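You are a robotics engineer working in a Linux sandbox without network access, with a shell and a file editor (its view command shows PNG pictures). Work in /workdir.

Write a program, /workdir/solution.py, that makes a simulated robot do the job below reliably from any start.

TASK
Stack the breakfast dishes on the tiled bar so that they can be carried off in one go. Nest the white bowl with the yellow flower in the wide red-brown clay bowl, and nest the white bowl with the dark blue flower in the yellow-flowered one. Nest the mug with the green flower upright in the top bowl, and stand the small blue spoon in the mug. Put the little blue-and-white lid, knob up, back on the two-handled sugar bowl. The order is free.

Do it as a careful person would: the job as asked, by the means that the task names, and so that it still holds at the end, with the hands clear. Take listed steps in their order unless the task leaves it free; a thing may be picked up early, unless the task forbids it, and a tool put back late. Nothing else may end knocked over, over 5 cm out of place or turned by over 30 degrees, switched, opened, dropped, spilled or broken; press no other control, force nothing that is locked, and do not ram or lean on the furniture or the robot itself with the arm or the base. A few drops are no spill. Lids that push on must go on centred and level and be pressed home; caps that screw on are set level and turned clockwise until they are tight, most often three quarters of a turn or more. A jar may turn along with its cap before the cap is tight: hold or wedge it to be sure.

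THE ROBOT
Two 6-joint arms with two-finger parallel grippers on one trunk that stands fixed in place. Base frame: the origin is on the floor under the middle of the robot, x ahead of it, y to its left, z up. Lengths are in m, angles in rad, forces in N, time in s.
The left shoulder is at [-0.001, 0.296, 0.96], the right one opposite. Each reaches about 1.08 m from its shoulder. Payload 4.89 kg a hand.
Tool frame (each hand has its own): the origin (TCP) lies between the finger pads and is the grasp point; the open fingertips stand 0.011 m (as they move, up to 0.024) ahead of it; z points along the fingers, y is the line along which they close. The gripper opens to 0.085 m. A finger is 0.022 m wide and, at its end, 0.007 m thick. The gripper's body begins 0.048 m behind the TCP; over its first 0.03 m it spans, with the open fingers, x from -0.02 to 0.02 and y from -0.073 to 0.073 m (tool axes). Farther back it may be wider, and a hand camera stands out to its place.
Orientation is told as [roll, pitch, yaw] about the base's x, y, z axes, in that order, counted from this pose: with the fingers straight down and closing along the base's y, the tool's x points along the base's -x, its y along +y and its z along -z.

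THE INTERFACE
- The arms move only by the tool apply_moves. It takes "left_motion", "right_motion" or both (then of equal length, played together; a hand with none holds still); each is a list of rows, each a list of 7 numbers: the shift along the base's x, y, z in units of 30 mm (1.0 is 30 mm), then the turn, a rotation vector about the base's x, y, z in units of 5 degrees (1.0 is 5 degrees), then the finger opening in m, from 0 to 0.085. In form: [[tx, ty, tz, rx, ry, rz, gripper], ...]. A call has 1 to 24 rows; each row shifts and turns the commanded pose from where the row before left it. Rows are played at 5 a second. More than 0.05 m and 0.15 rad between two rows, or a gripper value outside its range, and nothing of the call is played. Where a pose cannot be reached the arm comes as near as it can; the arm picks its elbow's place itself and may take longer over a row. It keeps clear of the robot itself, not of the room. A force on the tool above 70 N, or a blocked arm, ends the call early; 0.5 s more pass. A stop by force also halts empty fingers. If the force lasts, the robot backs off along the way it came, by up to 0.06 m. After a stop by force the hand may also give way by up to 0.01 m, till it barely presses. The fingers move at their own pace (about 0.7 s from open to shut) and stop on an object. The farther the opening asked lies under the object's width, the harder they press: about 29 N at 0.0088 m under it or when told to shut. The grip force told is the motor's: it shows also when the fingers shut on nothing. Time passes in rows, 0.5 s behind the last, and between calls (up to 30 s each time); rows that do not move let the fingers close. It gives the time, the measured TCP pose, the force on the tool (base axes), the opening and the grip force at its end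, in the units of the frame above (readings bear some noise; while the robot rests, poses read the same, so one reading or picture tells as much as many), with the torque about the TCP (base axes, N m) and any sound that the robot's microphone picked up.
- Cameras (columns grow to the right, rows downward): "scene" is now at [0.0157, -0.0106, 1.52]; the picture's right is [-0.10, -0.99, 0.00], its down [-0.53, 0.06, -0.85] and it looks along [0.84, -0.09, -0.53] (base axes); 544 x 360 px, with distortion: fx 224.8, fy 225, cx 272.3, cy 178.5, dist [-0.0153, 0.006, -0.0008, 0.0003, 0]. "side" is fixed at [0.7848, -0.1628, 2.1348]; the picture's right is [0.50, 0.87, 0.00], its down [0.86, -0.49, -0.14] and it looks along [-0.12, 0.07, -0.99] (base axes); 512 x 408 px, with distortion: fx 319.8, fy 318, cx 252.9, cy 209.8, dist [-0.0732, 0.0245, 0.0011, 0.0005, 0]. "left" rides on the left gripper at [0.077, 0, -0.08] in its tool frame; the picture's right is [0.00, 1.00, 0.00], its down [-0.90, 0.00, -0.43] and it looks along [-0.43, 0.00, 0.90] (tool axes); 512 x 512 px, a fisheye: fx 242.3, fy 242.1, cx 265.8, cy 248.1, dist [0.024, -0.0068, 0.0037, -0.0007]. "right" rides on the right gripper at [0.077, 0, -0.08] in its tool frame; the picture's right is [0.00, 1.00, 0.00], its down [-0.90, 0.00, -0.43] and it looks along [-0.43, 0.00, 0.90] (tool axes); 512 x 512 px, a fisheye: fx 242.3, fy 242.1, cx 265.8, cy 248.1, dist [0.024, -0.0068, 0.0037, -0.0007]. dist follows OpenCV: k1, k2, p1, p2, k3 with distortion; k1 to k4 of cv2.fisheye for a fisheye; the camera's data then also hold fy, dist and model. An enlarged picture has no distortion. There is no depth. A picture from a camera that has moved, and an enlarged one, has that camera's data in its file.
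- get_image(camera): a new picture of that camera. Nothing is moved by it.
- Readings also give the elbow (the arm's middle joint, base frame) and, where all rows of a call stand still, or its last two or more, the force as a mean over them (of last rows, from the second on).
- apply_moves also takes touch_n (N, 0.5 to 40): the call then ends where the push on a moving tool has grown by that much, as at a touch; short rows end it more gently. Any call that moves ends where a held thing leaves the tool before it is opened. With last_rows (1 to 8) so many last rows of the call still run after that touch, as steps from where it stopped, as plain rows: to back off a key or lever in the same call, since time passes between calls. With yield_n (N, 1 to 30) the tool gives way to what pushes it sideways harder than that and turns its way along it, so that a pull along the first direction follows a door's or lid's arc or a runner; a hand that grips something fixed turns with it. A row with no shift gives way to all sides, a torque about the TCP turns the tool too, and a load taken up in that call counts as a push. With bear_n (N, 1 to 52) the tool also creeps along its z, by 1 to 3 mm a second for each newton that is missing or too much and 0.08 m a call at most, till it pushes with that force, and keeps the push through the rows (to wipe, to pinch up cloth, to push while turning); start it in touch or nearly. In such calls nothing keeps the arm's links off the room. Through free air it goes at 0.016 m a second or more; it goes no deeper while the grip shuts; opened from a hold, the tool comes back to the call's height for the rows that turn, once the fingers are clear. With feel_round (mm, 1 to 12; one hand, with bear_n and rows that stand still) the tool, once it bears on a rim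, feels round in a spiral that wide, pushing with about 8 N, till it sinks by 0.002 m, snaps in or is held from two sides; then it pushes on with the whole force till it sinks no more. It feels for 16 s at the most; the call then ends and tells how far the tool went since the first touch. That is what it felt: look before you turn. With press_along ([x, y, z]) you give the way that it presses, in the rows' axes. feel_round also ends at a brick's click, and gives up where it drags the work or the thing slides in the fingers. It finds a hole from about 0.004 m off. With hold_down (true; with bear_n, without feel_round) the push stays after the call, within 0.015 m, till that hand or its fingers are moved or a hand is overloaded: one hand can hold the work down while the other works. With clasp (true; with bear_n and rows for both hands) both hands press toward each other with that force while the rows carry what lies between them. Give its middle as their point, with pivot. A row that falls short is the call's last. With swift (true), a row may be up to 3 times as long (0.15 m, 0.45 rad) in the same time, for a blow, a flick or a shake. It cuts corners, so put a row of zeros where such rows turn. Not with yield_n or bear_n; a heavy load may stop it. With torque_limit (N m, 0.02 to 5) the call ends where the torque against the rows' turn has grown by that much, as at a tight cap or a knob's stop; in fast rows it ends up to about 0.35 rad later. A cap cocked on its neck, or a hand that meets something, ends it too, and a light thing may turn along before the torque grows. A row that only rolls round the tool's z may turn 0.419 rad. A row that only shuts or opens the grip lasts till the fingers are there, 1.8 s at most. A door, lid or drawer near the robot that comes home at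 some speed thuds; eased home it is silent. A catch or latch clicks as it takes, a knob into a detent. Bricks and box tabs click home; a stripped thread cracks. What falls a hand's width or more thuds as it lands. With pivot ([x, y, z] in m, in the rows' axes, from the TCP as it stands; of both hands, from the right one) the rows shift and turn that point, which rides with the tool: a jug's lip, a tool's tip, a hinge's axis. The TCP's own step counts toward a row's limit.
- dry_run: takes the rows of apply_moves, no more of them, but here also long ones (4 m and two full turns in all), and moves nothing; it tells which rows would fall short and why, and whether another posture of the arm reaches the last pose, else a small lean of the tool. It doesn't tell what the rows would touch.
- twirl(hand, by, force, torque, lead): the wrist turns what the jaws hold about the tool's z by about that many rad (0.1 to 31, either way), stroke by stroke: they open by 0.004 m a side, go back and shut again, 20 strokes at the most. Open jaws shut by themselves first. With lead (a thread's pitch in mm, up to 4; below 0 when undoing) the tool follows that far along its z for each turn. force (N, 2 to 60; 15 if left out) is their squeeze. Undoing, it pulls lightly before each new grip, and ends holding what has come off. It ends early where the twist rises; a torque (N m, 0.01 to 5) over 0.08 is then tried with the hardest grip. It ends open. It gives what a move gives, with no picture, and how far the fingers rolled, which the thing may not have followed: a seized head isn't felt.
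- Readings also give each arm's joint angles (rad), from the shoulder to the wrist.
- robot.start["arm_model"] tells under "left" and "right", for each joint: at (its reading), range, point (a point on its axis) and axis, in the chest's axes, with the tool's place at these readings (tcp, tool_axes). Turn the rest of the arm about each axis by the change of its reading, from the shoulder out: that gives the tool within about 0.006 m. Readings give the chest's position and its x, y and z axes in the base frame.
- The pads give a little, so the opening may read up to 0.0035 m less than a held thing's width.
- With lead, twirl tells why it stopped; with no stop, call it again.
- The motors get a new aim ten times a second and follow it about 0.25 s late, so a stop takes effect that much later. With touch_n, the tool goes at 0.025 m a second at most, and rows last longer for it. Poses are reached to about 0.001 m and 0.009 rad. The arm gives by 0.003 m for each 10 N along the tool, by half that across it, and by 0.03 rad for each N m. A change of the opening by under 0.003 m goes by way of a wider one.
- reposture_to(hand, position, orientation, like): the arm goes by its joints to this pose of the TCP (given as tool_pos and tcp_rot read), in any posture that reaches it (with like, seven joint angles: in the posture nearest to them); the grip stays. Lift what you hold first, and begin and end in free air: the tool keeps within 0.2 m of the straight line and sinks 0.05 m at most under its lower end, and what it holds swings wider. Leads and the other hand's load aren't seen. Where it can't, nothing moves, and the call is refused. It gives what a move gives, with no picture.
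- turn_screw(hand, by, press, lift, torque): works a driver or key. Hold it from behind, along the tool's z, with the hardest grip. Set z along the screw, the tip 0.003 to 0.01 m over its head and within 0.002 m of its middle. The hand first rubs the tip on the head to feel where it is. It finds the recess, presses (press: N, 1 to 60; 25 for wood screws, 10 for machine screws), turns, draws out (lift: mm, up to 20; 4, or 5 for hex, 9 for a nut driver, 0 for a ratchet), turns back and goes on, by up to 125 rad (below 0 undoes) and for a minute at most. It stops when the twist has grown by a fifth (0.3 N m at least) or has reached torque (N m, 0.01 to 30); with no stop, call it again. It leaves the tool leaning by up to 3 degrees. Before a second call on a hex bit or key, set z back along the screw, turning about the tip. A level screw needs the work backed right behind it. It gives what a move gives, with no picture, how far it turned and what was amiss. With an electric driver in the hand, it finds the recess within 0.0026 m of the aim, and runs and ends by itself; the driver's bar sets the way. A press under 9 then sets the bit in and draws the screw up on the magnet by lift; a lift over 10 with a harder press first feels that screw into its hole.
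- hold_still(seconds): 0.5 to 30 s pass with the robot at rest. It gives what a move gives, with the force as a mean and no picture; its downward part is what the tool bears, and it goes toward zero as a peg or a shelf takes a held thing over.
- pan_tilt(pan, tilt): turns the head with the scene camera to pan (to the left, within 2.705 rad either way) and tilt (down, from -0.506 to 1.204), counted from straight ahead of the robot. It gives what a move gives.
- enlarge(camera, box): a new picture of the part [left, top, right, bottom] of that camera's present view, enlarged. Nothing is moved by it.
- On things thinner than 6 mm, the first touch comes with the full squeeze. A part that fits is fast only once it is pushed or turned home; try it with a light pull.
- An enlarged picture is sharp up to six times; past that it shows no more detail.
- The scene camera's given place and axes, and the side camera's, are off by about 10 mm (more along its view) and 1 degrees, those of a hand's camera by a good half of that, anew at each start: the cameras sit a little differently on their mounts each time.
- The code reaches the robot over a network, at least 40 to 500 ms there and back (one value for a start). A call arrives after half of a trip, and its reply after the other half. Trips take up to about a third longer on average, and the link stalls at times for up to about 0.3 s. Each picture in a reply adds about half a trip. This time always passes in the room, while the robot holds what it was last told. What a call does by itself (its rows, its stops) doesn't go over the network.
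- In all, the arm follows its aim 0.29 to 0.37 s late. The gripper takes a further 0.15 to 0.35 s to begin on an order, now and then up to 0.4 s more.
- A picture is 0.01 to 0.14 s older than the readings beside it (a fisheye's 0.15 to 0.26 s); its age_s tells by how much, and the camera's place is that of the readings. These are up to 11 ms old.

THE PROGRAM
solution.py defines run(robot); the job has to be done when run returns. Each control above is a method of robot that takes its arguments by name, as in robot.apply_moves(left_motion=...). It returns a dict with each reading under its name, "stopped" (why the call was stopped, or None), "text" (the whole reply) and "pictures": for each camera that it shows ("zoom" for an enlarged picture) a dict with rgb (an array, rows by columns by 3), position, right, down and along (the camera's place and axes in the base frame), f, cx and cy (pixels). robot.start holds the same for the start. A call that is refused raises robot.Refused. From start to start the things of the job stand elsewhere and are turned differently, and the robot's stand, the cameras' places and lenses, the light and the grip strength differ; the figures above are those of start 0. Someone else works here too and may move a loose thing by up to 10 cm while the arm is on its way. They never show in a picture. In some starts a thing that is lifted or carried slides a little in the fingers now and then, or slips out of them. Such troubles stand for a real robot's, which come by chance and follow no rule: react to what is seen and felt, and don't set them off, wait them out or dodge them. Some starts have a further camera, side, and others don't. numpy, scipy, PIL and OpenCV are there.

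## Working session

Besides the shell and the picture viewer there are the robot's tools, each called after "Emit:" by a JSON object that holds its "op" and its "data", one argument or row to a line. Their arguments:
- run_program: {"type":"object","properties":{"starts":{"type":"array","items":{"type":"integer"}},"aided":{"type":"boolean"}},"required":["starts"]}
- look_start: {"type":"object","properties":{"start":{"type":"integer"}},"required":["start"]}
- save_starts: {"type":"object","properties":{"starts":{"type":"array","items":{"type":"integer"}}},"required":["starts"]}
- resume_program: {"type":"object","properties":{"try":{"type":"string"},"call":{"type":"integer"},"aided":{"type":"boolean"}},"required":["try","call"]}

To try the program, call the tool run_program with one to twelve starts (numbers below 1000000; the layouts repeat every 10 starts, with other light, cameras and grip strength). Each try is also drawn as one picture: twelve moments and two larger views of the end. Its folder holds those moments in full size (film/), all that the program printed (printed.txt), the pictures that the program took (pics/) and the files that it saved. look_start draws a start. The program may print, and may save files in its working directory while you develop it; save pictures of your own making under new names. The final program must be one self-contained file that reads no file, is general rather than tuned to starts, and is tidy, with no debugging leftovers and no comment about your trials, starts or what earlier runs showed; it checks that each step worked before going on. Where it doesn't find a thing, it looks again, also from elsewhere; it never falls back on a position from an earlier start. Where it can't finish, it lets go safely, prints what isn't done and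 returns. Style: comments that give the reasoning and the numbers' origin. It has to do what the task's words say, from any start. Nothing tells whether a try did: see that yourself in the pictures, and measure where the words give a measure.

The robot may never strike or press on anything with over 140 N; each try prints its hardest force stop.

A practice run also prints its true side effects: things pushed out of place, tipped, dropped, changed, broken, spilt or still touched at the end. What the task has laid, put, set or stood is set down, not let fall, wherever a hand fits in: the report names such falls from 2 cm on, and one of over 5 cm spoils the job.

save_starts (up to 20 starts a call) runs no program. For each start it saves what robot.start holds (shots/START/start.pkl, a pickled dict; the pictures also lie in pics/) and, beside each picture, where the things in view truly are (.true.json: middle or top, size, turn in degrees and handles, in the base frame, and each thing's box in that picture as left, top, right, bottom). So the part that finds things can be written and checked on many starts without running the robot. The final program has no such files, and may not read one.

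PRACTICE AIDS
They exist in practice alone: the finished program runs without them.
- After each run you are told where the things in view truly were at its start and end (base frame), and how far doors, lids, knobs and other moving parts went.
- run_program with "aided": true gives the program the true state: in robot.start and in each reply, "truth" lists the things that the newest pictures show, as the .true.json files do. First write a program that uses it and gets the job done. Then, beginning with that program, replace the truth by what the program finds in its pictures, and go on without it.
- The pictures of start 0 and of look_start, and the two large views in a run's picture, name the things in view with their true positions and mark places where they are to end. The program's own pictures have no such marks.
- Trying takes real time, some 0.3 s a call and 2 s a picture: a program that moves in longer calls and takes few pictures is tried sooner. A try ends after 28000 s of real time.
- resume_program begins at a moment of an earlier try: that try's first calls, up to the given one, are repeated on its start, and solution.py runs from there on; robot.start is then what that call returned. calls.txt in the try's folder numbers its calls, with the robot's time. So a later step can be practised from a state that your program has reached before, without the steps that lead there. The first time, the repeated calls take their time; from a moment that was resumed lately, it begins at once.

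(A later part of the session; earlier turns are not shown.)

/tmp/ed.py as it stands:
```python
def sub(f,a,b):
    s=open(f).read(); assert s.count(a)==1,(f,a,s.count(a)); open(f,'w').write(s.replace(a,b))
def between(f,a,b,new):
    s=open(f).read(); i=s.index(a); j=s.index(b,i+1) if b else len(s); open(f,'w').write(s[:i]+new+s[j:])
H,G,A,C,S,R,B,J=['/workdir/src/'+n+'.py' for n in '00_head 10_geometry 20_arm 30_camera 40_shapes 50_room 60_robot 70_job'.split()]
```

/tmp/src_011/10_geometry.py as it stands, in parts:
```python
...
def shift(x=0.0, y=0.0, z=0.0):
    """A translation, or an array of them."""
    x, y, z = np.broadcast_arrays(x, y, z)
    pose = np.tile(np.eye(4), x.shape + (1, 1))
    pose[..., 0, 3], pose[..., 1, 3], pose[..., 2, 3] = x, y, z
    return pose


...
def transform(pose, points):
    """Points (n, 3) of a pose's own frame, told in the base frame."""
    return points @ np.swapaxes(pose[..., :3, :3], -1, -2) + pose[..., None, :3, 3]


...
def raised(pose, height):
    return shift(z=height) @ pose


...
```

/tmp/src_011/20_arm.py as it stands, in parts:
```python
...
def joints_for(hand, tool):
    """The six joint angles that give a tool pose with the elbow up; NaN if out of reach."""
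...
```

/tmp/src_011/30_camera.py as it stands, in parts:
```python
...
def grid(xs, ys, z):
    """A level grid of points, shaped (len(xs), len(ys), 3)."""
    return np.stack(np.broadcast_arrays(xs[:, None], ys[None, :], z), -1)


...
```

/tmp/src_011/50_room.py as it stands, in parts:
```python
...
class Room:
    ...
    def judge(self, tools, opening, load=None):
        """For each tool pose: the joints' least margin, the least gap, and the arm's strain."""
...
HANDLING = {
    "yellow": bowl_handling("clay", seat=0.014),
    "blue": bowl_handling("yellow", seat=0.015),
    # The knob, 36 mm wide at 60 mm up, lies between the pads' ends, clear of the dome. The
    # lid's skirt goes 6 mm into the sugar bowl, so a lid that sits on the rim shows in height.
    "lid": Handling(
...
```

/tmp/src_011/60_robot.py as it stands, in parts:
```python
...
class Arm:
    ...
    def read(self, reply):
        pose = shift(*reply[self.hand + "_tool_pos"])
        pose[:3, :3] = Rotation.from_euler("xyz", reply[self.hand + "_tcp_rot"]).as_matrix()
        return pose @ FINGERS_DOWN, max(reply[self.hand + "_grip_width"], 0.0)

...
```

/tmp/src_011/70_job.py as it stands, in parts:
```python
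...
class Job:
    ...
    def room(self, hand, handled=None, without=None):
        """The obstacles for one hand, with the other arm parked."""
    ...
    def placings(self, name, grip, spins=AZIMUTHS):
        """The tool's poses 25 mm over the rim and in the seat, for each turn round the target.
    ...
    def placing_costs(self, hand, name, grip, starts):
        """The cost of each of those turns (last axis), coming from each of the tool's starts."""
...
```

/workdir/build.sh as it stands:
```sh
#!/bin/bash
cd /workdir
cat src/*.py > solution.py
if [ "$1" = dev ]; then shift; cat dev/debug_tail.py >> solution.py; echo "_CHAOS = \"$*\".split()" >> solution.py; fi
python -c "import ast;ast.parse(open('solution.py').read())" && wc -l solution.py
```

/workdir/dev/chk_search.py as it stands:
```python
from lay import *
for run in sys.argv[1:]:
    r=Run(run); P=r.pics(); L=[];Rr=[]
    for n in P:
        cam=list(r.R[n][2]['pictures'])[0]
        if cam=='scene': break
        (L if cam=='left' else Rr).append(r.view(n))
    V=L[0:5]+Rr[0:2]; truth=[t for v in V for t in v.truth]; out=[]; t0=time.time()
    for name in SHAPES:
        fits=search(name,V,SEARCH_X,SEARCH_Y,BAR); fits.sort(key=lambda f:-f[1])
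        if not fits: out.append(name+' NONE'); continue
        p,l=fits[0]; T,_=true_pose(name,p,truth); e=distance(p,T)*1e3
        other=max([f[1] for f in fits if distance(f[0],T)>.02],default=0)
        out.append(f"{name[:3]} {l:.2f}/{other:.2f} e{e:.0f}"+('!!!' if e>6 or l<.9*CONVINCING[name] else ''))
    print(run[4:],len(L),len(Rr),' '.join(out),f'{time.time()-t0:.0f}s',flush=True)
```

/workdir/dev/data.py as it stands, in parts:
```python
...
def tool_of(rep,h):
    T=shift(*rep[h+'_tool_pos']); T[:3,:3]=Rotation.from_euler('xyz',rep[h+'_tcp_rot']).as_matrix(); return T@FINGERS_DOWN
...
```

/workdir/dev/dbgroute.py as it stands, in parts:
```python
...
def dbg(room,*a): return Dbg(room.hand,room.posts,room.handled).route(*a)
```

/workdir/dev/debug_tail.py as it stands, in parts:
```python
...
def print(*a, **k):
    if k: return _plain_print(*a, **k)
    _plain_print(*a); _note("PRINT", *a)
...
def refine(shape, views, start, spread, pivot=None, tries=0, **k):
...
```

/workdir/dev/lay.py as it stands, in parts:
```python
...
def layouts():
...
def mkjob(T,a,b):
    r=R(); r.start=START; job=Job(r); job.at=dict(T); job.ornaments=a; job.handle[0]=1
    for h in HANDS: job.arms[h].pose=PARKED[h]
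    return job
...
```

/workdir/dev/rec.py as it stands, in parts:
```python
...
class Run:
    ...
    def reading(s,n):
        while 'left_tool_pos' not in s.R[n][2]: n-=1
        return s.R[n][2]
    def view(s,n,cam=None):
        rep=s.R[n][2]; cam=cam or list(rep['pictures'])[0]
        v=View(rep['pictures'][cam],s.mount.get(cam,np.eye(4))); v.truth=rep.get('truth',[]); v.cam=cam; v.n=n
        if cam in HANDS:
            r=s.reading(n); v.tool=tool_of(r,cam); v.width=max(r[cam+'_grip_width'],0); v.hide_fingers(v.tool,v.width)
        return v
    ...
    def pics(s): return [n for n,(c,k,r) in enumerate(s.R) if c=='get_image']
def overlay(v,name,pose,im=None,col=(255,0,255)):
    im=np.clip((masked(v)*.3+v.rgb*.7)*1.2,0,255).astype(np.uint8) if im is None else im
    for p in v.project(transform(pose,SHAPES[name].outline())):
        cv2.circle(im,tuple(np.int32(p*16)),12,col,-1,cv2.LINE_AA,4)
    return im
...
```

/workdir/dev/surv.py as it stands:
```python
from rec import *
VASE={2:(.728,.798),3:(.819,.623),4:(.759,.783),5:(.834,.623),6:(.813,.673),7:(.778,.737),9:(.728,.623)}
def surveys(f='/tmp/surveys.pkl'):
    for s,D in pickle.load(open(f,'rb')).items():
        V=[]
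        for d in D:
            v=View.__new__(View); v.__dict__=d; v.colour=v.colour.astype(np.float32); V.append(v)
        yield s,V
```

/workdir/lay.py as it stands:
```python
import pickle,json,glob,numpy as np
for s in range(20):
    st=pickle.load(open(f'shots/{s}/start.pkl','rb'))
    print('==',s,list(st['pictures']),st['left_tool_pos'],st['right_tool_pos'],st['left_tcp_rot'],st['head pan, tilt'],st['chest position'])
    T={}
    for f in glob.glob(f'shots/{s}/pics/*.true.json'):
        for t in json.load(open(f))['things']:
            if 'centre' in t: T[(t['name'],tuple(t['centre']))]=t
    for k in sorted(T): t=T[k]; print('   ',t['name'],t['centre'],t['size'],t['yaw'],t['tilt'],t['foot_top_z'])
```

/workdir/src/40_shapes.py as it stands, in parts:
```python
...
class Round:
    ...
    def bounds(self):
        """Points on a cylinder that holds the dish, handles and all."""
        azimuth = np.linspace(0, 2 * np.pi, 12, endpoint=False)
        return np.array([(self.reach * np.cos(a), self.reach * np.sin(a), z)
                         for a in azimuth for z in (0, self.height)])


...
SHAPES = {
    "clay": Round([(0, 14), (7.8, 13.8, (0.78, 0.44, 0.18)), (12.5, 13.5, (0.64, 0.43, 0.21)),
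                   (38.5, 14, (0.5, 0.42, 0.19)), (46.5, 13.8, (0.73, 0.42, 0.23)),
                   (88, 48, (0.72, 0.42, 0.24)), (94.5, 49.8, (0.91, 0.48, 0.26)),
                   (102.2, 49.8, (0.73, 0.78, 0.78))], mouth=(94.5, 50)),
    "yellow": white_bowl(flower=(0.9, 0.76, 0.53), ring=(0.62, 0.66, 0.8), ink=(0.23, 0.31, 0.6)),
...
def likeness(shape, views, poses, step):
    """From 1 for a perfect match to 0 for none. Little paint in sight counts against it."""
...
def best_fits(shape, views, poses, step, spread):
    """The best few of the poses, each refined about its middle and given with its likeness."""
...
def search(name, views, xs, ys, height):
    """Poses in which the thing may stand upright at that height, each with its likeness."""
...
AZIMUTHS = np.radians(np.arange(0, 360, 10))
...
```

View /workdir/runs/013_start58/film.png

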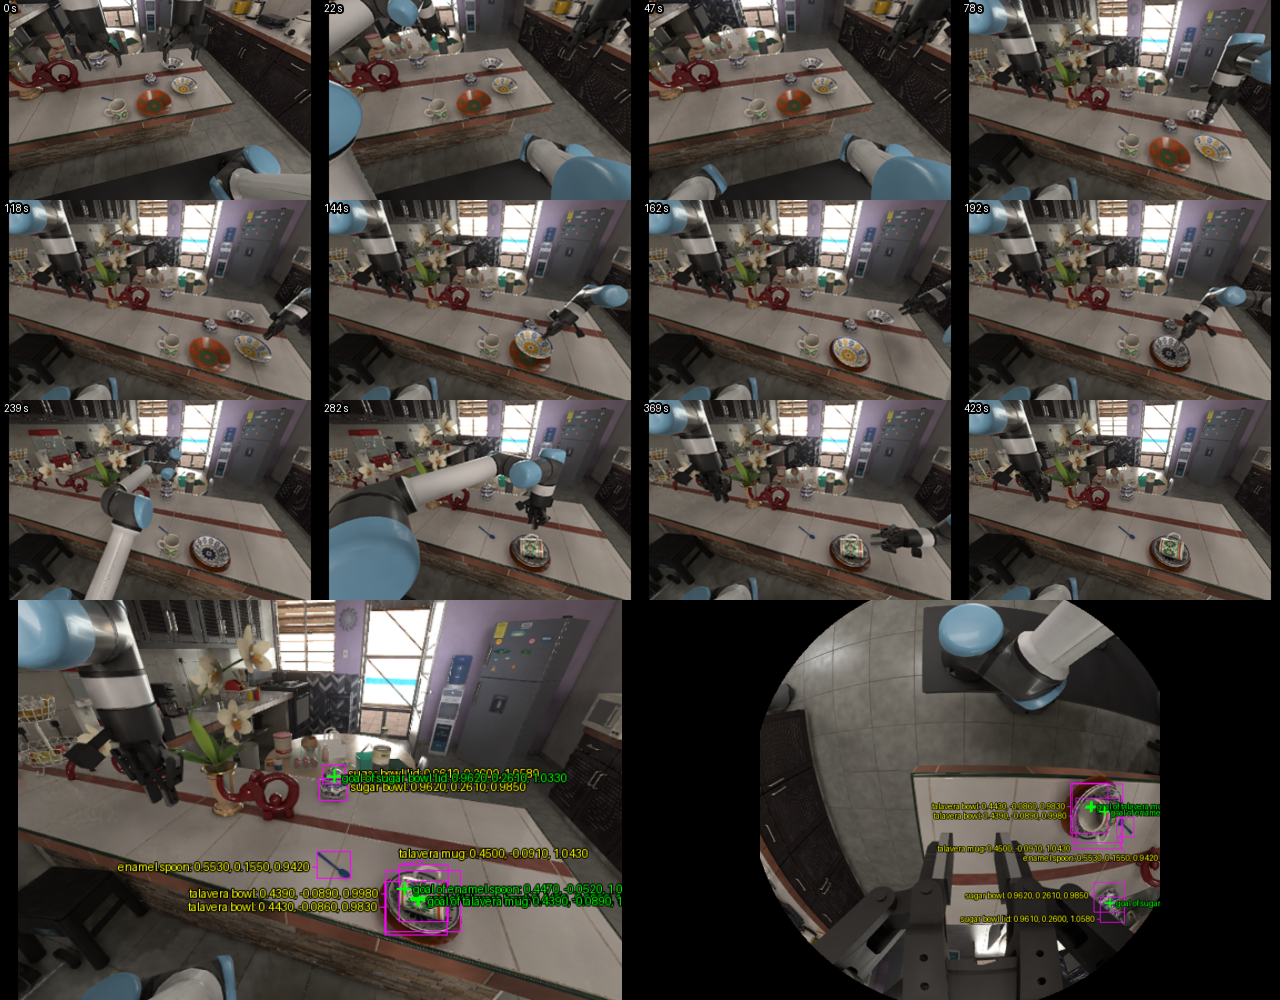

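```bash
cd /workdir/runs; grep -v "rows" 013_start59/trace.txt | cut -c1-150 | awk '/HOLD blue/{p=1} p' | head -120
```

```text
[ 73 224.7] HOLD blue right lean 44 rel 44 az 170 handle 260 joints [ 0.   0.6  1.5  2.9  1.7 -1.4]
[ 76 235.2]   fit sight blue 0.80 at [ 0.9644 -0.3076  0.94  ] tilt 0.0 ERR [-0.6  1.4  0. ] truetilt 0
[ 79 241.7]   fit sight blue 0.81 at [ 0.9645 -0.3078  0.94  ] tilt 0.0 ERR [-0.5  1.2  0. ] truetilt 0
[ 82 247.3]   fit look blue 0.28 at [ 0.9645 -0.3237  0.9753] tilt 6.8 ERR [  5.5 -15.3  27.1] truetilt 16
[ 82 247.3]   fit look blue 0.31 at [ 0.951  -0.3166  0.9497] tilt 17.8 ERR [  0.8 -12.8   0.4] truetilt 16
[ 82 247.3] PRINT Setback: the blue-flowered bowl does not sit in the fingers as it should.
[ 82 247.3] SETDOWN blue
[ 87 261.0]   set at [ 0.965 -0.308  0.94 ]
[ 87 261.0] HOLD blue right lean 44 rel 44 az -150 handle 260 joints [-0.2  0.6  1.4  2.7  1.1 -2.2]
[ 89 264.2]   fit sight blue 0.83 at [ 0.9537 -0.3035  0.94  ] tilt 0.0 ERR [-0.3  1.5 -0. ] truetilt 0
[ 92 270.2]   fit sight blue 0.82 at [ 0.953  -0.3042  0.94  ] tilt 0.0 ERR [-1.   0.8 -0. ] truetilt 0
[ 96 277.0]   fit look blue 0.93 at [ 0.9514 -0.3056  0.9751] tilt 0.3 ERR [-1.5 -0.5  1.1] truetilt 1
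[ 99 285.9]   fit look blue 0.92 at [ 0.4311 -0.0853  1.0383] tilt 0.1 ERR [-1.9 -0.3  1.3] truetilt 1
[ 99 285.9]   fit sight yellow 0.82 at [ 0.4315 -0.0853  0.954 ] tilt 0.2 ERR [-0.6  1.7  0. ] truetilt 0
[102 292.4]   fit look blue 0.92 at [ 0.4316 -0.0868  0.9829] tilt 0.1 ERR [-1.4  0.2  0.9] truetilt 1
[102 292.4]   fit sight yellow 0.09 at [ 0.4246 -0.0886  0.954 ] tilt 0.2 ERR [-7.5 -1.6  0. ] truetilt 0
[104 297.2] LOWER blue True high 5.5 spin 350 droop 0.5
[108 303.9]   fit sight blue 0.84 at [ 0.4316 -0.0842  0.9695] tilt 0.3 ERR [-1.3  1.   0.5] truetilt 0
[108 303.9] SEATED yellow True [-1.6  0.8  0. ] 0.2
[108 303.9] SEATED blue True [0.7 0.9 0.5] 0.3
[108 303.9] HOLD lid right lean 35 rel 35 az -170 handle 260 joints [0.2 0.6 1.4 2.6 1.6 0.1]
[110 310.1]   fit sight lid 0.63 at [ 0.8334 -0.1019  0.94  ] tilt 0.0 ERR [0.4 1.1 0. ] truetilt 0
[113 316.5]   fit sight lid 0.61 at [ 0.8335 -0.1016  0.94  ] tilt 0.0 ERR [0.5 1.4 0. ] truetilt 0
[116 321.7]   fit look lid 0.92 at [ 0.8337 -0.1009  0.9747] tilt 0.0 ERR [ 0.7  1.1 -0.3] truetilt 0
[116 321.7] CHAOS target sugar [-0.032 -0.041]
[118 326.4]   fit look lid 0.77 at [0.7849 0.12   1.0529] tilt 2.2 ERR [ 0.7  1.5 -0.1] truetilt 3
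[118 326.4]   fit sight sugar 0.48 at [0.7884 0.1396 0.94  ] tilt 0.0 ERR [-27.6 -22.4   0. ] truetilt 0
[118 326.4] PRINT Looking round for the sugar bowl.
[120 330.1]   fit look lid 0.76 at [0.7851 0.121  1.1329] tilt 2.5 ERR [ 0.7  1.4 -0.1] truetilt 3
[122 333.4]   fit look lid 0.76 at [0.6962 0.1207 1.1336] tilt 2.4 ERR [ 0.9  1.1 -0.4] truetilt 3
[122 333.4]   fit best_fits sugar 0.74 at [0.8161 0.1637 0.94  ] tilt 0.0 ERR [0.1 1.7 0. ] truetilt 0
[124 343.6]   fit look lid 0.77 at [0.8155 0.1628 1.0542] tilt 0.2 ERR [0.6 1.8 0.2] truetilt 0
[124 343.6]   fit sight sugar 0.72 at [0.8161 0.1637 0.94  ] tilt 0.0 ERR [0.1 1.7 0. ] truetilt 0
[126 346.9]   fit look lid 0.77 at [0.8159 0.1638 1.0387] tilt 0.2 ERR [ 0.   1.8 -0.3] truetilt 0
[126 346.9]   fit sight sugar 0.72 at [0.8162 0.1637 0.94  ] tilt 0.0 ERR [0.2 1.7 0. ] truetilt 0
[128 352.6] LOWER lid True high -0.7 spin 20 droop 2.2
[132 359.7]   fit sight lid 0.66 at [0.8163 0.163  1.0241] tilt 1.1 ERR [0.1 1.6 0.1] truetilt 0
[132 359.7] SEATED lid True [ 0.1 -0.7  0.1] 1.1
[132 359.7] HOLD mug left lean 0 rel 0 az 100 handle 260 joints [0.2 0.1 1.8 1.9 1.6 0.4]
[135 370.8]   fit sight mug 0.67 at [0.542  0.1475 0.94  ] tilt 0.0 ERR [ 0.  -0.5  0. ] truetilt 0
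[138 377.1]   fit sight mug 0.59 at [0.5419 0.1476 0.94  ] tilt 0.0 ERR [-0.1 -0.4  0. ] truetilt 0
[141 382.5]   fit look mug 0.94 at [0.542  0.1507 0.9737] tilt 2.2 ERR [-0.  -1.4  0.7] truetilt 3
[141 382.5] CHAOS drop at row 4 of 14
[143 388.7] PRINT Setback: the held thing left the tool (practice drop).
[146 395.6] PRINT Looking round for the mug.
[150 401.6]   fit locate mug 0.21 at [ 0.4306 -0.0967  0.9766] tilt 9.9 ERR [  -1.7 -214.1    3.5] truetilt 88
[152 429.6]   fit locate mug 0.17 at [ 0.43   -0.0957  0.9774] tilt 9.5 ERR [  -2.3 -213.1    4.4] truetilt 88
[154 462.4]   fit locate mug 0.16 at [ 0.4304 -0.095   0.9772] tilt 9.2 ERR [  -1.9 -212.4    4.2] truetilt 88
[156 495.2]   fit locate mug 0.14 at [ 0.4294 -0.0957  0.9757] tilt 8.9 ERR [  -2.8 -213.1    2.7] truetilt 88
[164 541.2]   fit best_fits mug 0.67 at [0.4318 0.1131 0.9766] tilt 87.6 ERR [-0.2 -1.  -0.2] truetilt 88
[164 541.2]   fit best_fits mug 0.66 at [0.4314 0.1131 0.9765] tilt 87.6 ERR [-0.5 -0.9 -0.3] truetilt 88
[164 541.2]   fit best_fits mug 0.47 at [0.4333 0.2079 0.983 ] tilt 95.3 ERR [ 1.3 85.9  5.6] truetilt 88
[164 541.2]   fit best_fits mug 0.65 at [0.4316 0.1131 0.9766] tilt 87.6 ERR [-0.4 -0.9 -0.2] truetilt 88
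[164 541.2]   fit best_fits mug 0.45 at [0.4332 0.2079 0.983 ] tilt 95.3 ERR [ 1.2 85.9  5.6] truetilt 88
[164 541.2]   fit locate mug 0.25 at [ 0.4166 -0.0872  0.9853] tilt 8.7 ERR [ -15.3 -204.6   12.3] truetilt 88
[164 541.2] HOLD mug left lean 88 rel 0 az 140 handle 50 joints [-0.4  0.1  2.2  0.8  0.4  1.1]
[167 580.2]   fit sight mug 0.50 at [0.4315 0.1134 0.9771] tilt 87.5 ERR [-0.4 -0.6  0.3] truetilt 88
[171 588.0]   fit sight mug 0.55 at [0.4333 0.1139 0.9753] tilt 86.8 ERR [ 1.3 -0.1 -1.5] truetilt 88
[175 595.0]   fit look mug 0.77 at [0.4274 0.1153 1.0075] tilt 82.8 ERR [ 1.8 -0.7 -1. ] truetilt 84
[178 605.1]   fit look mug 0.75 at [ 0.431  -0.0838  1.055 ] tilt 0.0 ERR [ 1.  -2.8  1. ] truetilt 2
[178 605.1]   fit sight blue 0.73 at [ 0.4322 -0.0854  0.9695] tilt 0.3 ERR [-0.7 -0.3  0.5] truetilt 0
[181 611.4]   fit look mug 0.72 at [ 0.4317 -0.0864  1.    ] tilt 0.3 ERR [ 0.7 -2.4  1. ] truetilt 2
[181 611.4]   fit sight blue 0.75 at [ 0.432  -0.0852  0.9695] tilt 0.3 ERR [-0.9 -0.   0.5] truetilt 0
[183 616.6] LOWER mug True high 2.0 spin 350 droop 6.7
[187 624.0]   fit sight mug 0.63 at [ 0.4326 -0.0851  0.9855] tilt 0.5 ERR [ 0.6 -1.1  0.5] truetilt 2
[187 624.0] SEATED blue True [ 0.5 -0.2  0.5] 0.3
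[187 624.0] SEATED mug True [ 0.5  0.1 -0. ] 0.5
[187 624.0] HOLD spoon left lean 28 rel 28 az 180 handle 50 joints [-1.1 -0.3  2.3  1.7  1.1  1. ]
[189 631.2]   fit sight spoon 0.93 at [0.4158 0.5049 0.94  ] tilt 0.0 ERR [ 0.8 -3.1  0. ] truetilt 0
[192 637.3]   fit sight spoon 0.95 at [0.4154 0.5058 0.94  ] tilt 0.0 ERR [ 0.4 -2.2  0. ] truetilt 0
[196 644.8]   fit look spoon 0.94 at [0.4151 0.5051 0.9748] tilt 0.5 ERR [ 0.  -1.9  0.8] truetilt 0
[196 644.8] CHAOS target mug [0.021 0.064]
[199 654.4]   fit look spoon 0.93 at [ 0.426  -0.0322  1.2237] tilt 66.5 ERR [-1.7 -0.8  0.5] truetilt 67
[199 654.4]   fit sight mug 0.12 at [ 0.4528 -0.0146  0.9855] tilt 0.5 ERR [20.9 69.4  0.5] truetilt 2
[199 654.4] PRINT Looking round for the mug.
[201 657.4]   fit look spoon 0.93 at [ 0.4256 -0.0322  1.304 ] tilt 66.7 ERR [-2.1 -0.9  0.8] truetilt 67
[203 660.2]   fit look spoon 0.93 at [0.4261 0.0576 1.3047] tilt 67.4 ERR [-1.6 -1.   0.5] truetilt 67
[203 660.2]   fit locate mug 0.13 at [ 0.4669 -0.0112  0.9864] tilt 10.7 ERR [35.3 73.4  1.3] truetilt 2
[205 680.7]   fit look spoon 0.92 at [ 0.426  -0.1225  1.3034] tilt 68.1 ERR [-1.7 -1.1  0.2] truetilt 67
[205 680.7]   fit locate mug 0.12 at [ 0.451  -0.0227  0.9864] tilt 4.9 ERR [18.8 61.1  1.4] truetilt 2
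[207 713.5]   fit look spoon 0.92 at [ 0.5156 -0.0314  1.3021] tilt 69.9 ERR [-3.1 -1.1 -2.2] truetilt 67
[207 713.5]   fit locate mug 0.12 at [ 0.451  -0.0224  0.9865] tilt 5.0 ERR [18.8 61.3  1.5] truetilt 2
[207 713.5] PRINT Setback: the mug is not near its last place.
[207 713.5] SETDOWN spoon
[213 762.1]   set at [ 0.666 -0.081  0.94 ]
[213 762.1] PRINT Looking round for the mug.
[217 769.9]   fit best_fits mug 0.56 at [ 0.4296 -0.0924  1.033 ] tilt 23.3 ERR [-2.3 -6.8 47.7] truetilt 2
[217 769.9]   fit best_fits mug 0.43 at [ 0.4327 -0.0553  1.1166] tilt 156.2 ERR [  0.4  27.1 124. ] truetilt 2
[217 769.9]   fit locate mug 0.27 at [ 0.4556 -0.0232  0.9848] tilt 10.4 ERR [23.  61.1 -0.3] truetilt 2
[217 769.9] HOLD spoon left lean 28 rel 28 az 180 handle 20 joints [0.3 0.8 0.9 1.5 1.1 1.1]
[219 805.0]   fit sight spoon 0.95 at [ 0.667 -0.081  0.94 ] tilt 0.0 ERR [-1. -1.  0.] truetilt 0
[222 810.9]   fit sight spoon 0.95 at [ 0.667  -0.0805  0.94  ] tilt 0.0 ERR [-1.  -0.5  0. ] truetilt 0
[227 819.6]   fit look spoon 0.93 at [ 0.6693 -0.0781  0.97  ] tilt 5.1 ERR [-1.8 -2.3 -1. ] truetilt 5
[230 829.7]   fit look spoon 0.94 at [ 0.4187 -0.0717  1.2739] tilt 66.9 ERR [-0.2 -0.2 -2.3] truetilt 66
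[230 829.7]   fit sight mug 0.21 at [ 0.4239 -0.0979  1.0356] tilt 23.3 ERR [ -7.9 -12.4  50.3] truetilt 2
[230 829.7] PRINT Looking round for the mug.
[232 833.0]   fit look spoon 0.94 at [ 0.4186 -0.0722  1.3549] tilt 66.4 ERR [-0.3 -0.7 -1.3] truetilt 66
[234 836.0]   fit look spoon 0.94 at [0.4188 0.0194 1.3549] tilt 66.2 ERR [-0.1 -1.  -1.3] truetilt 66
[234 836.0]   fit locate mug 0.41 at [ 0.4223 -0.0883  1.0298] tilt 13.2 ERR [-9.4 -3.5 44.7] truetilt 2
[238 883.7] LOWER spoon False high -15.5 spin 120 droop 6.0
[238 883.7] PRINT The spoon did not touch down in its seat.
[241 892.9]   fit look spoon 0.88 at [ 0.4345 -0.0693  1.2703] tilt 66.0 ERR [ 0.4 -1.7 -1.9] truetilt 66
[241 892.9]   fit sight mug 0.09 at [ 0.4307 -0.0926  1.0302] tilt 13.2 ERR [-1.  -7.7 45.1] truetilt 2
[241 892.9] PRINT Looking round for the mug.
[243 896.2]   fit look spoon 0.91 at [ 0.4346 -0.069   1.3497] tilt 66.0 ERR [ 0.5 -1.5 -2.5] truetilt 66
[245 899.2]   fit look spoon 0.89 at [0.4345 0.0207 1.3517] tilt 65.2 ERR [ 0.4 -1.7 -0.4] truetilt 66
[245 899.2]   fit locate mug 0.34 at [ 0.4291 -0.0805  1.0248] tilt 8.7 ERR [-2.5  4.  39.8] truetilt 2
[247 924.8]   fit look spoon 0.80 at [ 0.3443 -0.0698  1.354 ] tilt 62.4 ERR [ 0.2 -1.3  1.9] truetilt 66
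[247 924.8]   fit locate mug 0.29 at [ 0.4186 -0.074   1.0204] tilt 10.1 ERR [-12.7  10.1  35.3] truetilt 2
[247 924.8] PRINT Setback: the mug is not near its last place.
[247 924.8] SETDOWN spoon
[253 975.2]   set at [0.494 0.08  0.94 ]
[253 975.2] PRINT Looking round for the mug.
[261 990.3]   fit locate mug 0.49 at [ 0.4231 -0.0882  1.03  ] tilt 17.3 ERR [-8.7 -3.  44.9] truetilt 2
[261 990.3] HOLD spoon right lean 28 rel 28 az 180 handle 320 joints [0.5 0.6 1.2 1.4 1.2 0.7]
[264 1030.2]   fit sight spoon 0.95 at [0.4907 0.0813 0.94  ] tilt 0.0 ERR [-0.3  1.3  0. ] truetilt 0
[268 1038.9]   fit sight spoon 0.95 at [0.4908 0.0817 0.94  ] tilt 0.0 ERR [-0.2  1.7  0. ] truetilt 0
[273 1048.5]   fit look spoon 0.93 at [0.4909 0.0822 0.9749] tilt 0.2 ERR [-1.1  1.2 -0.1] truetilt 0
[276 1058.0]   fit look spoon 0.92 at [ 0.4151 -0.1108  1.266 ] tilt 67.9 ERR [-0.5  0.5 -0.3] truetilt 67
[276 1058.0]   fit sight mug 0.12 at [ 0.4267 -0.0835  1.0284] tilt 17.3 ERR [-5.1  1.6 43.2] truetilt 2
```

```bash
cd /workdir/dev; export OMP_NUM_THREADS=1; cat > t.tmp.py <<'E'
from lay import *
r=Run('013_start59'); P=[n for n in r.pics() if 195<n<218]; print(P)
V=[r.view(n) for n in P]
T=shift(.4319,-.084,.985)
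ims=[overlay(v,'mug',T) for v in V]
cv2.imwrite('/tmp/a.png',np.vstack([np.hstack(ims[i:i+4]) for i in (0,4)])[...,::-1])
for v in V:
    print(v.n,[round(float(likeness(SHAPES['mug'],[v],T[None],s)[0]),2) for s in (.006,.004,.002)], round(float(refine(SHAPES['mug'],[v],T,[.004,.004,0,0,0,0])[1]),2))
W=V[-2:]
for z in (.9855,.9864):
  for p,l in search('mug',W,(.23,.67),(-.24,.2),z): print(p[:3,3],l)
E
python t.tmp.py
```

```text
[196, 199, 201, 203, 205, 207, 215, 217]
196 [0.0, 0.0, 0.0] 0.0
199 [0.17, 0.18, 0.17] 0.68
201 [0.16, 0.27, 0.26] 0.6
203 [0.2, 0.17, 0.22] 0.66
205 [0.18, 0.4, 0.42] 0.63
207 [0.03, 0.05, 0.17] 0.18
215 [0.22, 0.26, 0.3] 0.66
217 [0.28, 0.4, 0.36] 0.71
[0.6311 0.0648 0.9855] 0.19885549023483914
[0.6309 0.0918 0.9855] 0.17341957138506597
[0.6309 0.1238 0.9855] 0.1710197929533895
[0.6319 0.0351 0.9855] 0.18685126914401584
[ 0.6322 -0.0112  0.9855] 0.17010103813582808
[0.6302 0.0648 0.9864] 0.19871245167143892
[0.63   0.0917 0.9864] 0.1723395081186722
[0.6305 0.0376 0.9864] 0.18826898177664794
[0.63   0.1236 0.9864] 0.1724483988788822
[ 0.4342 -0.0851  0.9864] 0.7307443576739132
```

View /tmp/a.png

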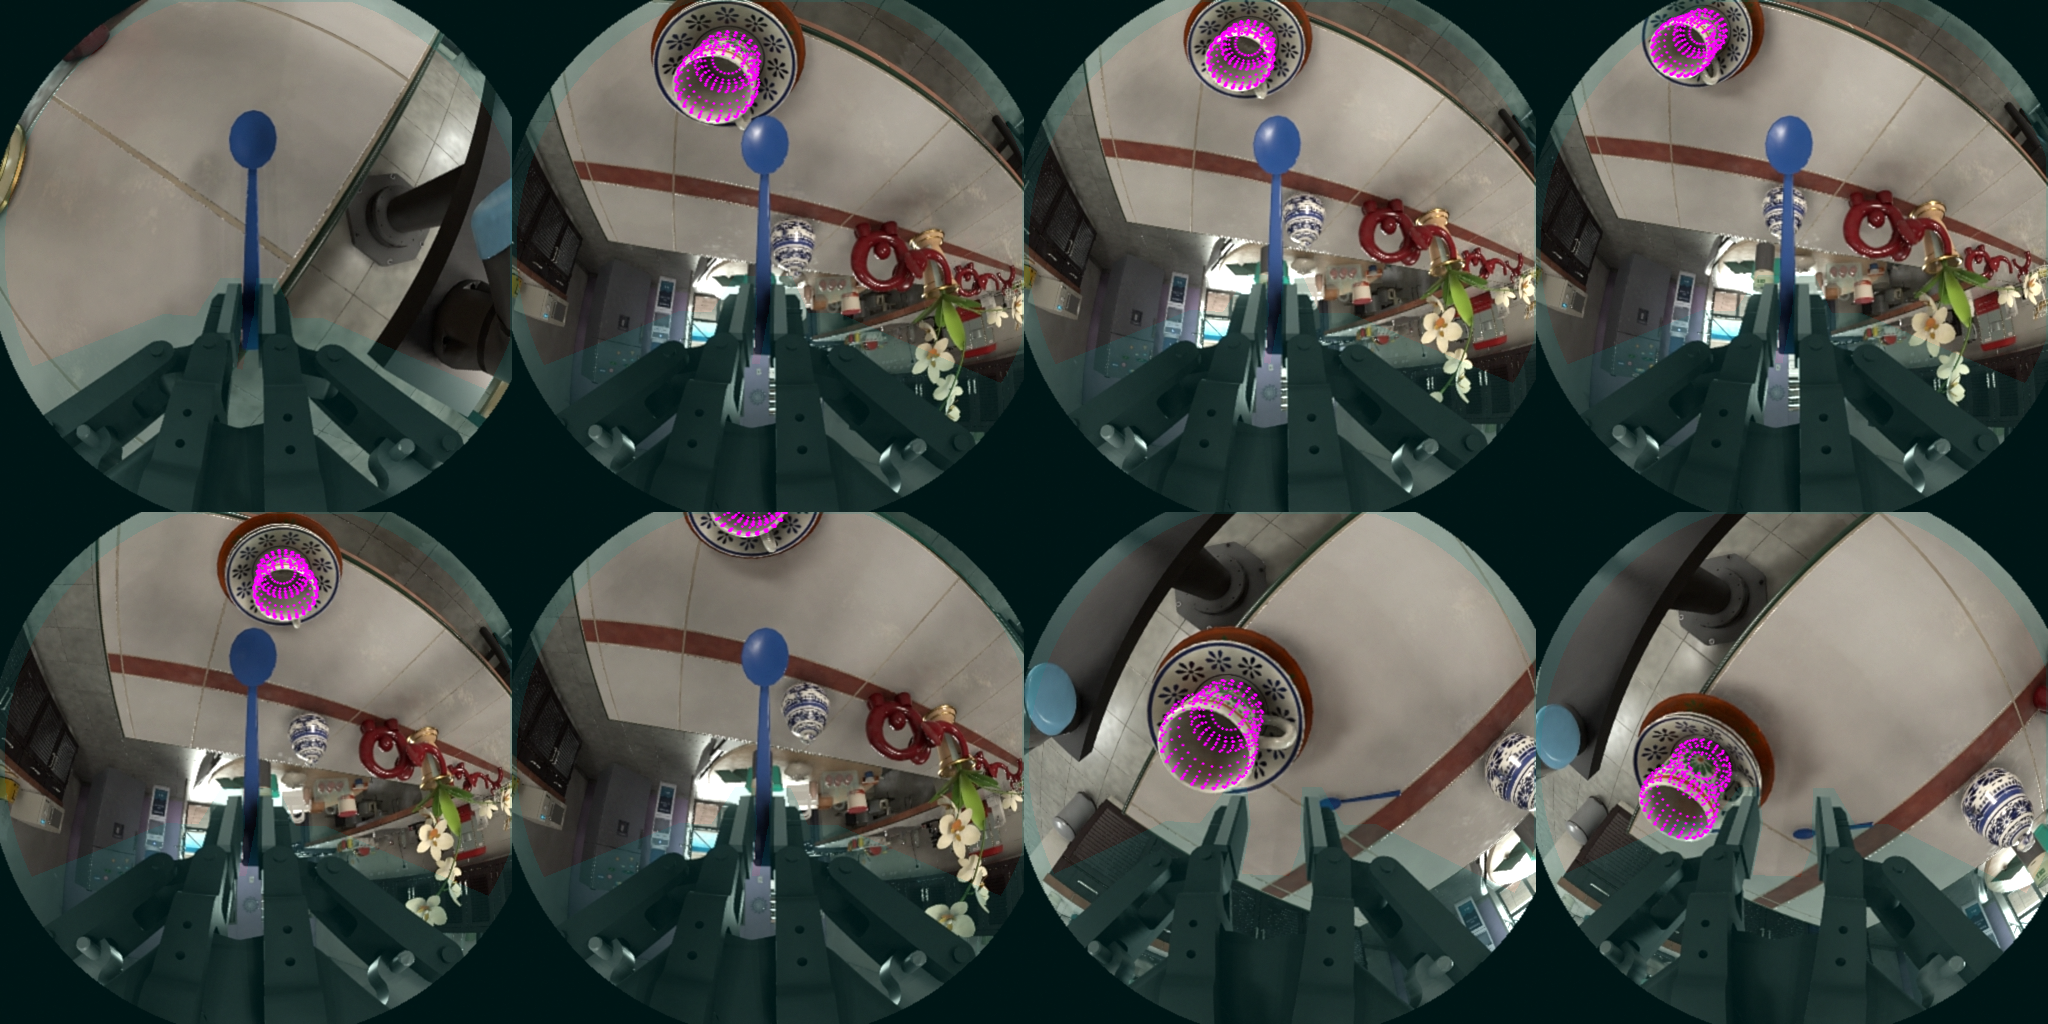

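```bash
cd /workdir/dev; export OMP_NUM_THREADS=1; cat > t.tmp.py <<'E'
from lay import *
r=Run('013_start59'); M=SHAPES['mug']
T=np.array([.4342,-.0851])
for ids in ([201,203],[201,203,205],[215,217]):
  V=[r.view(n) for n in ids]
  for off in (0,.001,.002,.003):
    places=grid(np.arange(.23+off,.67,.006),np.arange(-.24+off,.2,.006),.9855).reshape(-1,3); poses=shift(*places.T)
    out=[]
    for step in (.006,.008,.011):
        t0=time.time(); s=likeness(M,V,poses,step); near=np.linalg.norm(places[:,:2]-T,axis=1)<.0065
        out.append(f'step {step} best {s[near].max():.2f} rank {(s>s[near].max()).sum()} other {s[~near].max():.2f} {time.time()-t0:.1f}s')
    print(ids,off,' | '.join(out),flush=True)
E
python t.tmp.py & cat dbgroute.py; grep -n "CHAOS target sugar" -A12 ../runs/013_start61/trace.txt | cut -c1-170; wait
```

```text
import data, inspect, re
from data import *
src=open('/workdir/src/50_room.py').read()
i=src.index('    def route'); j=src.index('# ----',i)
body=src[i:j].replace("            if reached.all()","            print(bulge,'reach',np.where(~reached)[0],'gap',np.where(gap<=needed)[0],(gap-needed).min().round(3),'jump',round(jump,2),'z',path[[0,6,9,18,30,-1],2,3].round(2))\n            if reached.all()")
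exec('class Dbg(Room):\n'+body,data.__dict__); Dbg=data.Dbg
def dbg(room,*a): return Dbg(room.hand,room.posts,room.handled).route(*a)
100:[ 87 230.3] CHAOS target sugar [0.06  0.039]
101-[ 87 230.3] SETDOWN lid
102-[ 88 234.1] left 9 rows  [0.7479, 0.0341, 1.0505] F [-0.44, 0.46, -1.12] T [-0.01, 0.02, -0.05] w 0.0355 33.9  
103-[ 89 237.7] left 23 rows 2 [0.7482, 0.0337, 1.0197] F [1.0, 0.8, 0.9] T [0.04, -0.04, -0.04] w 0.0355 33.6 stopped in row 15 (left hand): the force on the tool change
104-[ 90 239.9] left 5 rows  [0.7482, 0.0337, 1.0197] F [0.01, 0.06, 0.12] T [0.02, -0.07, 0.02] w 0.0566 0.0  
105-[ 91 242.3] left 8 rows  [0.7347, 0.0376, 1.0396] F [-0.11, 0.08, -0.11] T [0.03, -0.04, -0.01] w 0.0566 0.1  
106-[ 92 244.3] left 6 rows  [0.7101, 0.0486, 1.0764] F [0.0, 0.33, -0.2] T [0.03, 0.02, -0.02] w 0.0566 0.0  
107-[ 92 244.3]   set at [0.754 0.03  0.94 ]
108-[ 92 244.3] PRINT Setback: the lid needs another hold to reach its place.
109-[ 92 244.3] HOLD lid right lean 35 rel 35 az -120 handle 30 joints [ 0.3  0.6  1.4  2.4  1.2 -0.7]
110-[ 93 249.2] left 19 rows  [0.3032, 0.4197, 1.303] F [-1.1, 0.34, 0.36] T [0.0, 0.01, -0.03] w 0.0566 0.0  
111-[ 94 254.2] right 20 rows  [0.7309, -0.0106, 1.0768] F [0.07, 0.07, -0.37] T [-0.01, 0.01, 0.01] w 0.0605 0.0  
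112-[ 95 254.2]   fit sight lid 0.67 at [0.7562 0.0327 0.94  ] tilt 0.0 ERR [ 1.2  1.7 -0. ] truetilt 0
[201, 203] 0 step 0.006 best 0.24 rank 185 other 0.39 4.4s | step 0.008 best 0.34 rank 0 other 0.32 3.3s | step 0.011 best 0.35 rank 21 other 0.41 2.3s
[201, 203] 0.001 step 0.006 best 0.18 rank 298 other 0.39 4.1s | step 0.008 best 0.22 rank 27 other 0.32 3.1s | step 0.011 best 0.34 rank 22 other 0.40 2.4s
[201, 203] 0.002 step 0.006 best 0.14 rank 363 other 0.39 4.2s | step 0.008 best 0.23 rank 18 other 0.33 3.2s | step 0.011 best 0.33 rank 30 other 0.39 2.4s
[201, 203] 0.003 step 0.006 best 0.20 rank 255 other 0.38 3.8s | step 0.008 best 0.34 rank 0 other 0.32 2.8s | step 0.011 best 0.32 rank 38 other 0.42 2.1s
[201, 203, 205] 0 step 0.006 best 0.22 rank 201 other 0.40 5.3s | step 0.008 best 0.28 rank 3 other 0.32 3.6s | step 0.011 best 0.35 rank 10 other 0.37 2.6s
[201, 203, 205] 0.001 step 0.006 best 0.11 rank 443 other 0.40 5.0s | step 0.008 best 0.23 rank 14 other 0.33 3.9s | step 0.011 best 0.34 rank 11 other 0.38 2.9s
[201, 203, 205] 0.002 step 0.006 best 0.11 rank 452 other 0.40 5.7s | step 0.008 best 0.25 rank 5 other 0.34 4.0s | step 0.011 best 0.33 rank 16 other 0.38 3.2s
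[201, 203, 205] 0.003 step 0.006 best 0.18 rank 262 other 0.40 5.9s | step 0.008 best 0.34 rank 0 other 0.32 4.3s | step 0.011 best 0.32 rank 27 other 0.38 2.6s
[215, 217] 0 step 0.006 best 0.32 rank 31 other 0.38 3.4s | step 0.008 best 0.38 rank 0 other 0.29 2.5s | step 0.011 best 0.26 rank 60 other 0.41 2.0s
[215, 217] 0.001 step 0.006 best 0.29 rank 49 other 0.37 3.4s | step 0.008 best 0.35 rank 0 other 0.29 2.8s | step 0.011 best 0.24 rank 76 other 0.40 2.3s
[215, 217] 0.002 step 0.006 best 0.23 rank 105 other 0.36 3.5s | step 0.008 best 0.29 rank 0 other 0.28 3.0s | step 0.011 best 0.24 rank 88 other 0.41 2.1s
[215, 217] 0.003 step 0.006 best 0.25 rank 89 other 0.37 4.1s | step 0.008 best 0.24 rank 15 other 0.30 3.1s | step 0.011 best 0.24 rank 88 other 0.41 2.5s
```

```bash
cd /workdir && python - <<'E'
exec(open('/tmp/ed.py').read())
between(S,"    # The lid's and the sugar bowl's narrow bands blur away","    # The white bowls are alike","""    poses = raised(poses.reshape(-1, 4, 4), -shape.height / 2)
    # The lid's and the sugar bowl's narrow bands blur away at a coarse step.
    rough = likeness(shape, views, poses, {"lid": 0.003, "sugar": 0.003, "mug": 0.008}.get(name, 0.006))
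    # A thin ring scores in full only within 2 mm or so, hence a finer grid round the best places.
    finer = shift(*np.array(list(product((-0.002, 0, 0.002), repeat=2))).T)
    poses = finer @ poses[np.argsort(-rough)[:120], None]
    fits = best_fits(shape, views, poses.reshape(-1, 4, 4), 0.003,
                     [0.01, 0.01, 0, 0, 0, 0.2] * shape.free)
""")
E
./build.sh; cd dev; export OMP_NUM_THREADS=1; cat > t.tmp.py <<'E'
from lay import *
r=Run('013_start59'); M=SHAPES['mug']
for ids in ([201,203],[201,203,205],[215,217],[199]):
  V=[r.view(n) for n in ids]
  for off in (0,.001,.002,.003):
    t0=time.time(); F=search('mug',V,(.23+off,.67),(-.24+off,.2),.9855)
    print(ids,off,[(p[:2,3].round(3).tolist(),round(float(l),2)) for p,l in F[:2]],len(F),f'{time.time()-t0:.1f}',flush=True)
E
python t.tmp.py > /tmp/o2.txt & timeout 500 python chk_search.py 010_start43 010_start45 012_start55 013_start59 > /tmp/o1.txt; wait; cat /tmp/o1.txt /tmp/o2.txt
```

```text
1577 solution.py
start43 7 5 cla 0.70/0.00 e1 yel 0.82/0.00 e1 blu 0.62/0.36 e0 mug 0.62/0.00 e2 sug 0.67/0.00 e1 lid 0.61/0.00 e1 spo 0.93/0.00 e1 115s
start45 7 5 cla 0.74/0.00 e1 yel 0.82/0.00 e1 blu 0.73/0.39 e2 mug 0.62/0.23 e1 sug 0.71/0.00 e1 lid 0.64/0.00 e1 spo 0.92/0.00 e1 125s
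start55 7 5 cla 0.72/0.00 e0 yel 0.80/0.00 e1 blu 0.72/0.35 e1 mug 0.61/0.00 e1 sug 0.68/0.00 e0 lid 0.60/0.00 e1 spo 0.91/0.00 e1 124s
start59 7 5 cla 0.79/0.00 e0 yel 0.78/0.00 e1 blu 0.77/0.37 e1 mug 0.73/0.00 e1 sug 0.75/0.00 e1 lid 0.62/0.00 e1 spo 0.91/0.38 e1 114s
[201, 203] 0 [([0.433, -0.085], 0.68), ([0.364, -0.187], 0.32)] 3 7.7
[201, 203] 0.001 [([0.433, -0.085], 0.68), ([0.366, -0.188], 0.32)] 3 7.7
[201, 203] 0.002 [([0.433, -0.085], 0.68), ([0.379, -0.192], 0.27)] 3 6.0
[201, 203] 0.003 [([0.433, -0.085], 0.68), ([0.379, -0.192], 0.27)] 2 5.2
[201, 203, 205] 0 [([0.433, -0.085], 0.7)] 1 7.2
[201, 203, 205] 0.001 [([0.433, -0.085], 0.7), ([0.398, -0.193], 0.26)] 5 9.2
[201, 203, 205] 0.002 [([0.433, -0.085], 0.7)] 1 7.1
[201, 203, 205] 0.003 [([0.433, -0.085], 0.7)] 1 7.4
[215, 217] 0 [([0.434, -0.086], 0.74)] 1 5.9
[215, 217] 0.001 [([0.434, -0.086], 0.74)] 1 5.5
[215, 217] 0.002 [([0.434, -0.086], 0.74), ([0.429, -0.011], 0.27)] 2 6.2
[215, 217] 0.003 [([0.434, -0.086], 0.74)] 1 5.2
[199] 0 [([0.434, -0.086], 0.68), ([0.37, -0.184], 0.34)] 3 3.0
[199] 0.001 [([0.434, -0.086], 0.68), ([0.361, -0.182], 0.32)] 3 2.8
[199] 0.002 [([0.434, -0.086], 0.68), ([0.383, -0.187], 0.36)] 5 3.9
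[199] 0.003 [([0.434, -0.086], 0.68), ([0.37, -0.184], 0.34)] 2 3.7
```

```bash
cd /workdir/dev; export OMP_NUM_THREADS=1; sed -n '/HOLD mug right lean 68/,/set at/p' ../runs/013_start58/trace.txt | cut -c1-190; cat > t.tmp.py <<'E'
from lay import *
from dbgroute import dbg
r=Run('013_start58'); T,a,b=layouts()[8]; job=mkjob(T,a,b)
for n in ('yellow','blue','lid'): job.at[n]=shift(*job.at[HANDLING[n].target][:3,3])@HANDLING[n].seat
job.at.pop('mug'); f=[f for f in r.F if f['pic']==136][-1]; tool=tool_of(r.reading(136),'right'); job.arms['right'].pose=tool
grip=np.linalg.inv(tool)@f['pose']; load=transform(grip,SHAPES['mug'].bounds()); room=job.room('right')
print(job.at['blue'][:3,3],room.judge(tool,.01,load),room.judge(tool,.01), joints_for('right',tool))
cost=job.placing_costs('right','mug',grip,tool); print(cost.round(1))
for spin in AZIMUTHS[np.argsort(cost)[:2]]:
    dbg(room,tool,job.placings('mug',grip,spin)[0],.01,load)
E
python t.tmp.py
```

```text
[126 369.2] HOLD mug right lean 68 rel 13 az -137 handle 170 joints [-0.1 -0.1  2.1  1.4  0.5  1.8]
[127 373.5] right 15 rows  [0.4485, -0.1812, 1.1813] F [-0.28, 0.04, -0.04] T [-0.02, 0.0, 0.03] w 0.032 0.1  
[128 377.3] right 15 rows  [0.4293, -0.1802, 1.0927] F [0.45, 0.14, -1.34] T [0.04, -0.01, -0.02] w 0.032 0.1  
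[129 377.3]   fit sight mug 0.64 at [ 0.4434 -0.043   1.0175] tilt 75.6 ERR [-1.7  2.1 -1.5] truetilt 76
[130 379.8] right 6 rows  [0.4263, -0.1611, 1.0831] F [0.06, -0.11, -0.09] T [0.01, -0.03, 0.01] w 0.032 0.1  
[131 382.9] right 12 rows 2.5 [0.4192, -0.1146, 1.0651] F [-0.1, 0.09, 0.26] T [0.0, 0.04, -0.02] w 0.032 0.1  
[132 382.9]   fit sight mug 0.60 at [ 0.4432 -0.0422  1.0168] tilt 76.7 ERR [-1.9  2.9 -2.3] truetilt 76
[133 385.1] right 4 rows  [0.4171, -0.1152, 1.063] F [0.08, -0.12, -0.17] T [-0.01, -0.03, -0.01] w 0.032 0.1  
[134 387.0] right 3 rows  [0.4173, -0.1151, 1.0633] F [1.02, 0.46, 0.99] T [0.03, -0.13, -0.01] w 0.0081 20.6  
[135 389.1] right 7 rows  [0.4169, -0.1153, 1.0975] F [-0.18, 0.42, -2.49] T [-0.04, 0.06, 0.02] w 0.0072 20.8  
[136 389.1]   fit look mug 0.59 at [ 0.4421 -0.0413  1.0419] tilt 75.4 ERR [ 5.8  2.8 -9.1] truetilt 77
[136 389.1]   fit look mug 0.76 at [ 0.4362 -0.0398  1.046 ] tilt 78.3 ERR [ 0.1  4.3 -5.2] truetilt 77
[136 389.1] SETDOWN mug
[137 406.1] right 19 rows 2 [0.4174, -0.1152, 1.068] F [-0.2, -0.3, -2.1] T [-0.03, 0.03, -0.03] w 0.0072 21.0 stopped in row 14 (right hand): the force on the tool changed by as much as was
[138 407.8] right 5 rows  [0.4112, -0.1127, 1.0752] F [0.11, -0.16, -0.77] T [0.0, 0.02, 0.03] w 0.026 0.4  
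[139 410.2] right 8 rows  [0.4159, -0.1362, 1.0841] F [-0.17, -0.16, -0.01] T [0.03, 0.02, 0.01] w 0.026 0.1  
[140 412.1] right 6 rows  [0.4208, -0.1769, 1.1008] F [-0.32, -0.41, 0.24] T [0.01, -0.01, -0.01] w 0.026 0.0  
[140 412.1]   set at [ 0.436 -0.04   0.94 ]
[ 0.445 -0.089  0.969] (np.float64(0.12885194378867415), np.float64(-0.03469725804963342), np.float64(0.8064594762148054)) (np.float64(0.12885194378867415), np.float64(0.04123523378992272), np.float64(0.8064594762148054)) [-0.1312 -0.1602  2.0768  1.2721  0.4789  1.8165]
[0.5 0.5 0.5 0.5 0.5 0.5 0.6 0.6 0.6 0.6 0.6 0.7 0.7 0.7 0.7 0.7 0.8 0.8 0.8 0.8 0.8 0.9 0.9 1.1 1.6 inf inf 0.7 0.6 0.5 0.5 0.5 0.4 0.4 0.4 0.4]
0 reach [] gap [1] -0.0 jump 0.06 z [1.1  1.19 1.19 1.19 1.16 1.14]
0.06 reach [] gap [1] -0.0 jump 0.06 z [1.1  1.19 1.19 1.19 1.16 1.14]
-0.06 reach [] gap [1] -0.0 jump 0.06 z [1.1  1.19 1.19 1.19 1.16 1.14]
0.13 reach [] gap [1] -0.0 jump 0.06 z [1.1  1.19 1.19 1.19 1.16 1.14]
-0.13 reach [] gap [1] -0.0 jump 0.06 z [1.1  1.19 1.19 1.19 1.16 1.14]
0.22 reach [] gap [1] -0.0 jump 0.06 z [1.1  1.19 1.19 1.19 1.16 1.14]
-0.22 reach [] gap [1] -0.0 jump 0.08 z [1.1  1.19 1.19 1.19 1.16 1.14]
0 reach [] gap [1] -0.0 jump 0.06 z [1.1  1.19 1.19 1.19 1.16 1.14]
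0.06 reach [] gap [1] -0.0 jump 0.06 z [1.1  1.19 1.19 1.19 1.16 1.14]
-0.06 reach [] gap [1] -0.0 jump 0.06 z [1.1  1.19 1.19 1.19 1.16 1.14]
0.13 reach [] gap [1] -0.0 jump 0.06 z [1.1  1.19 1.19 1.19 1.16 1.14]
-0.13 reach [] gap [1] -0.0 jump 0.06 z [1.1  1.19 1.19 1.19 1.16 1.14]
0.22 reach [] gap [1] -0.0 jump 0.06 z [1.1  1.19 1.19 1.19 1.16 1.14]
-0.22 reach [] gap [1] -0.0 jump 0.07 z [1.1  1.19 1.19 1.19 1.16 1.14]
```

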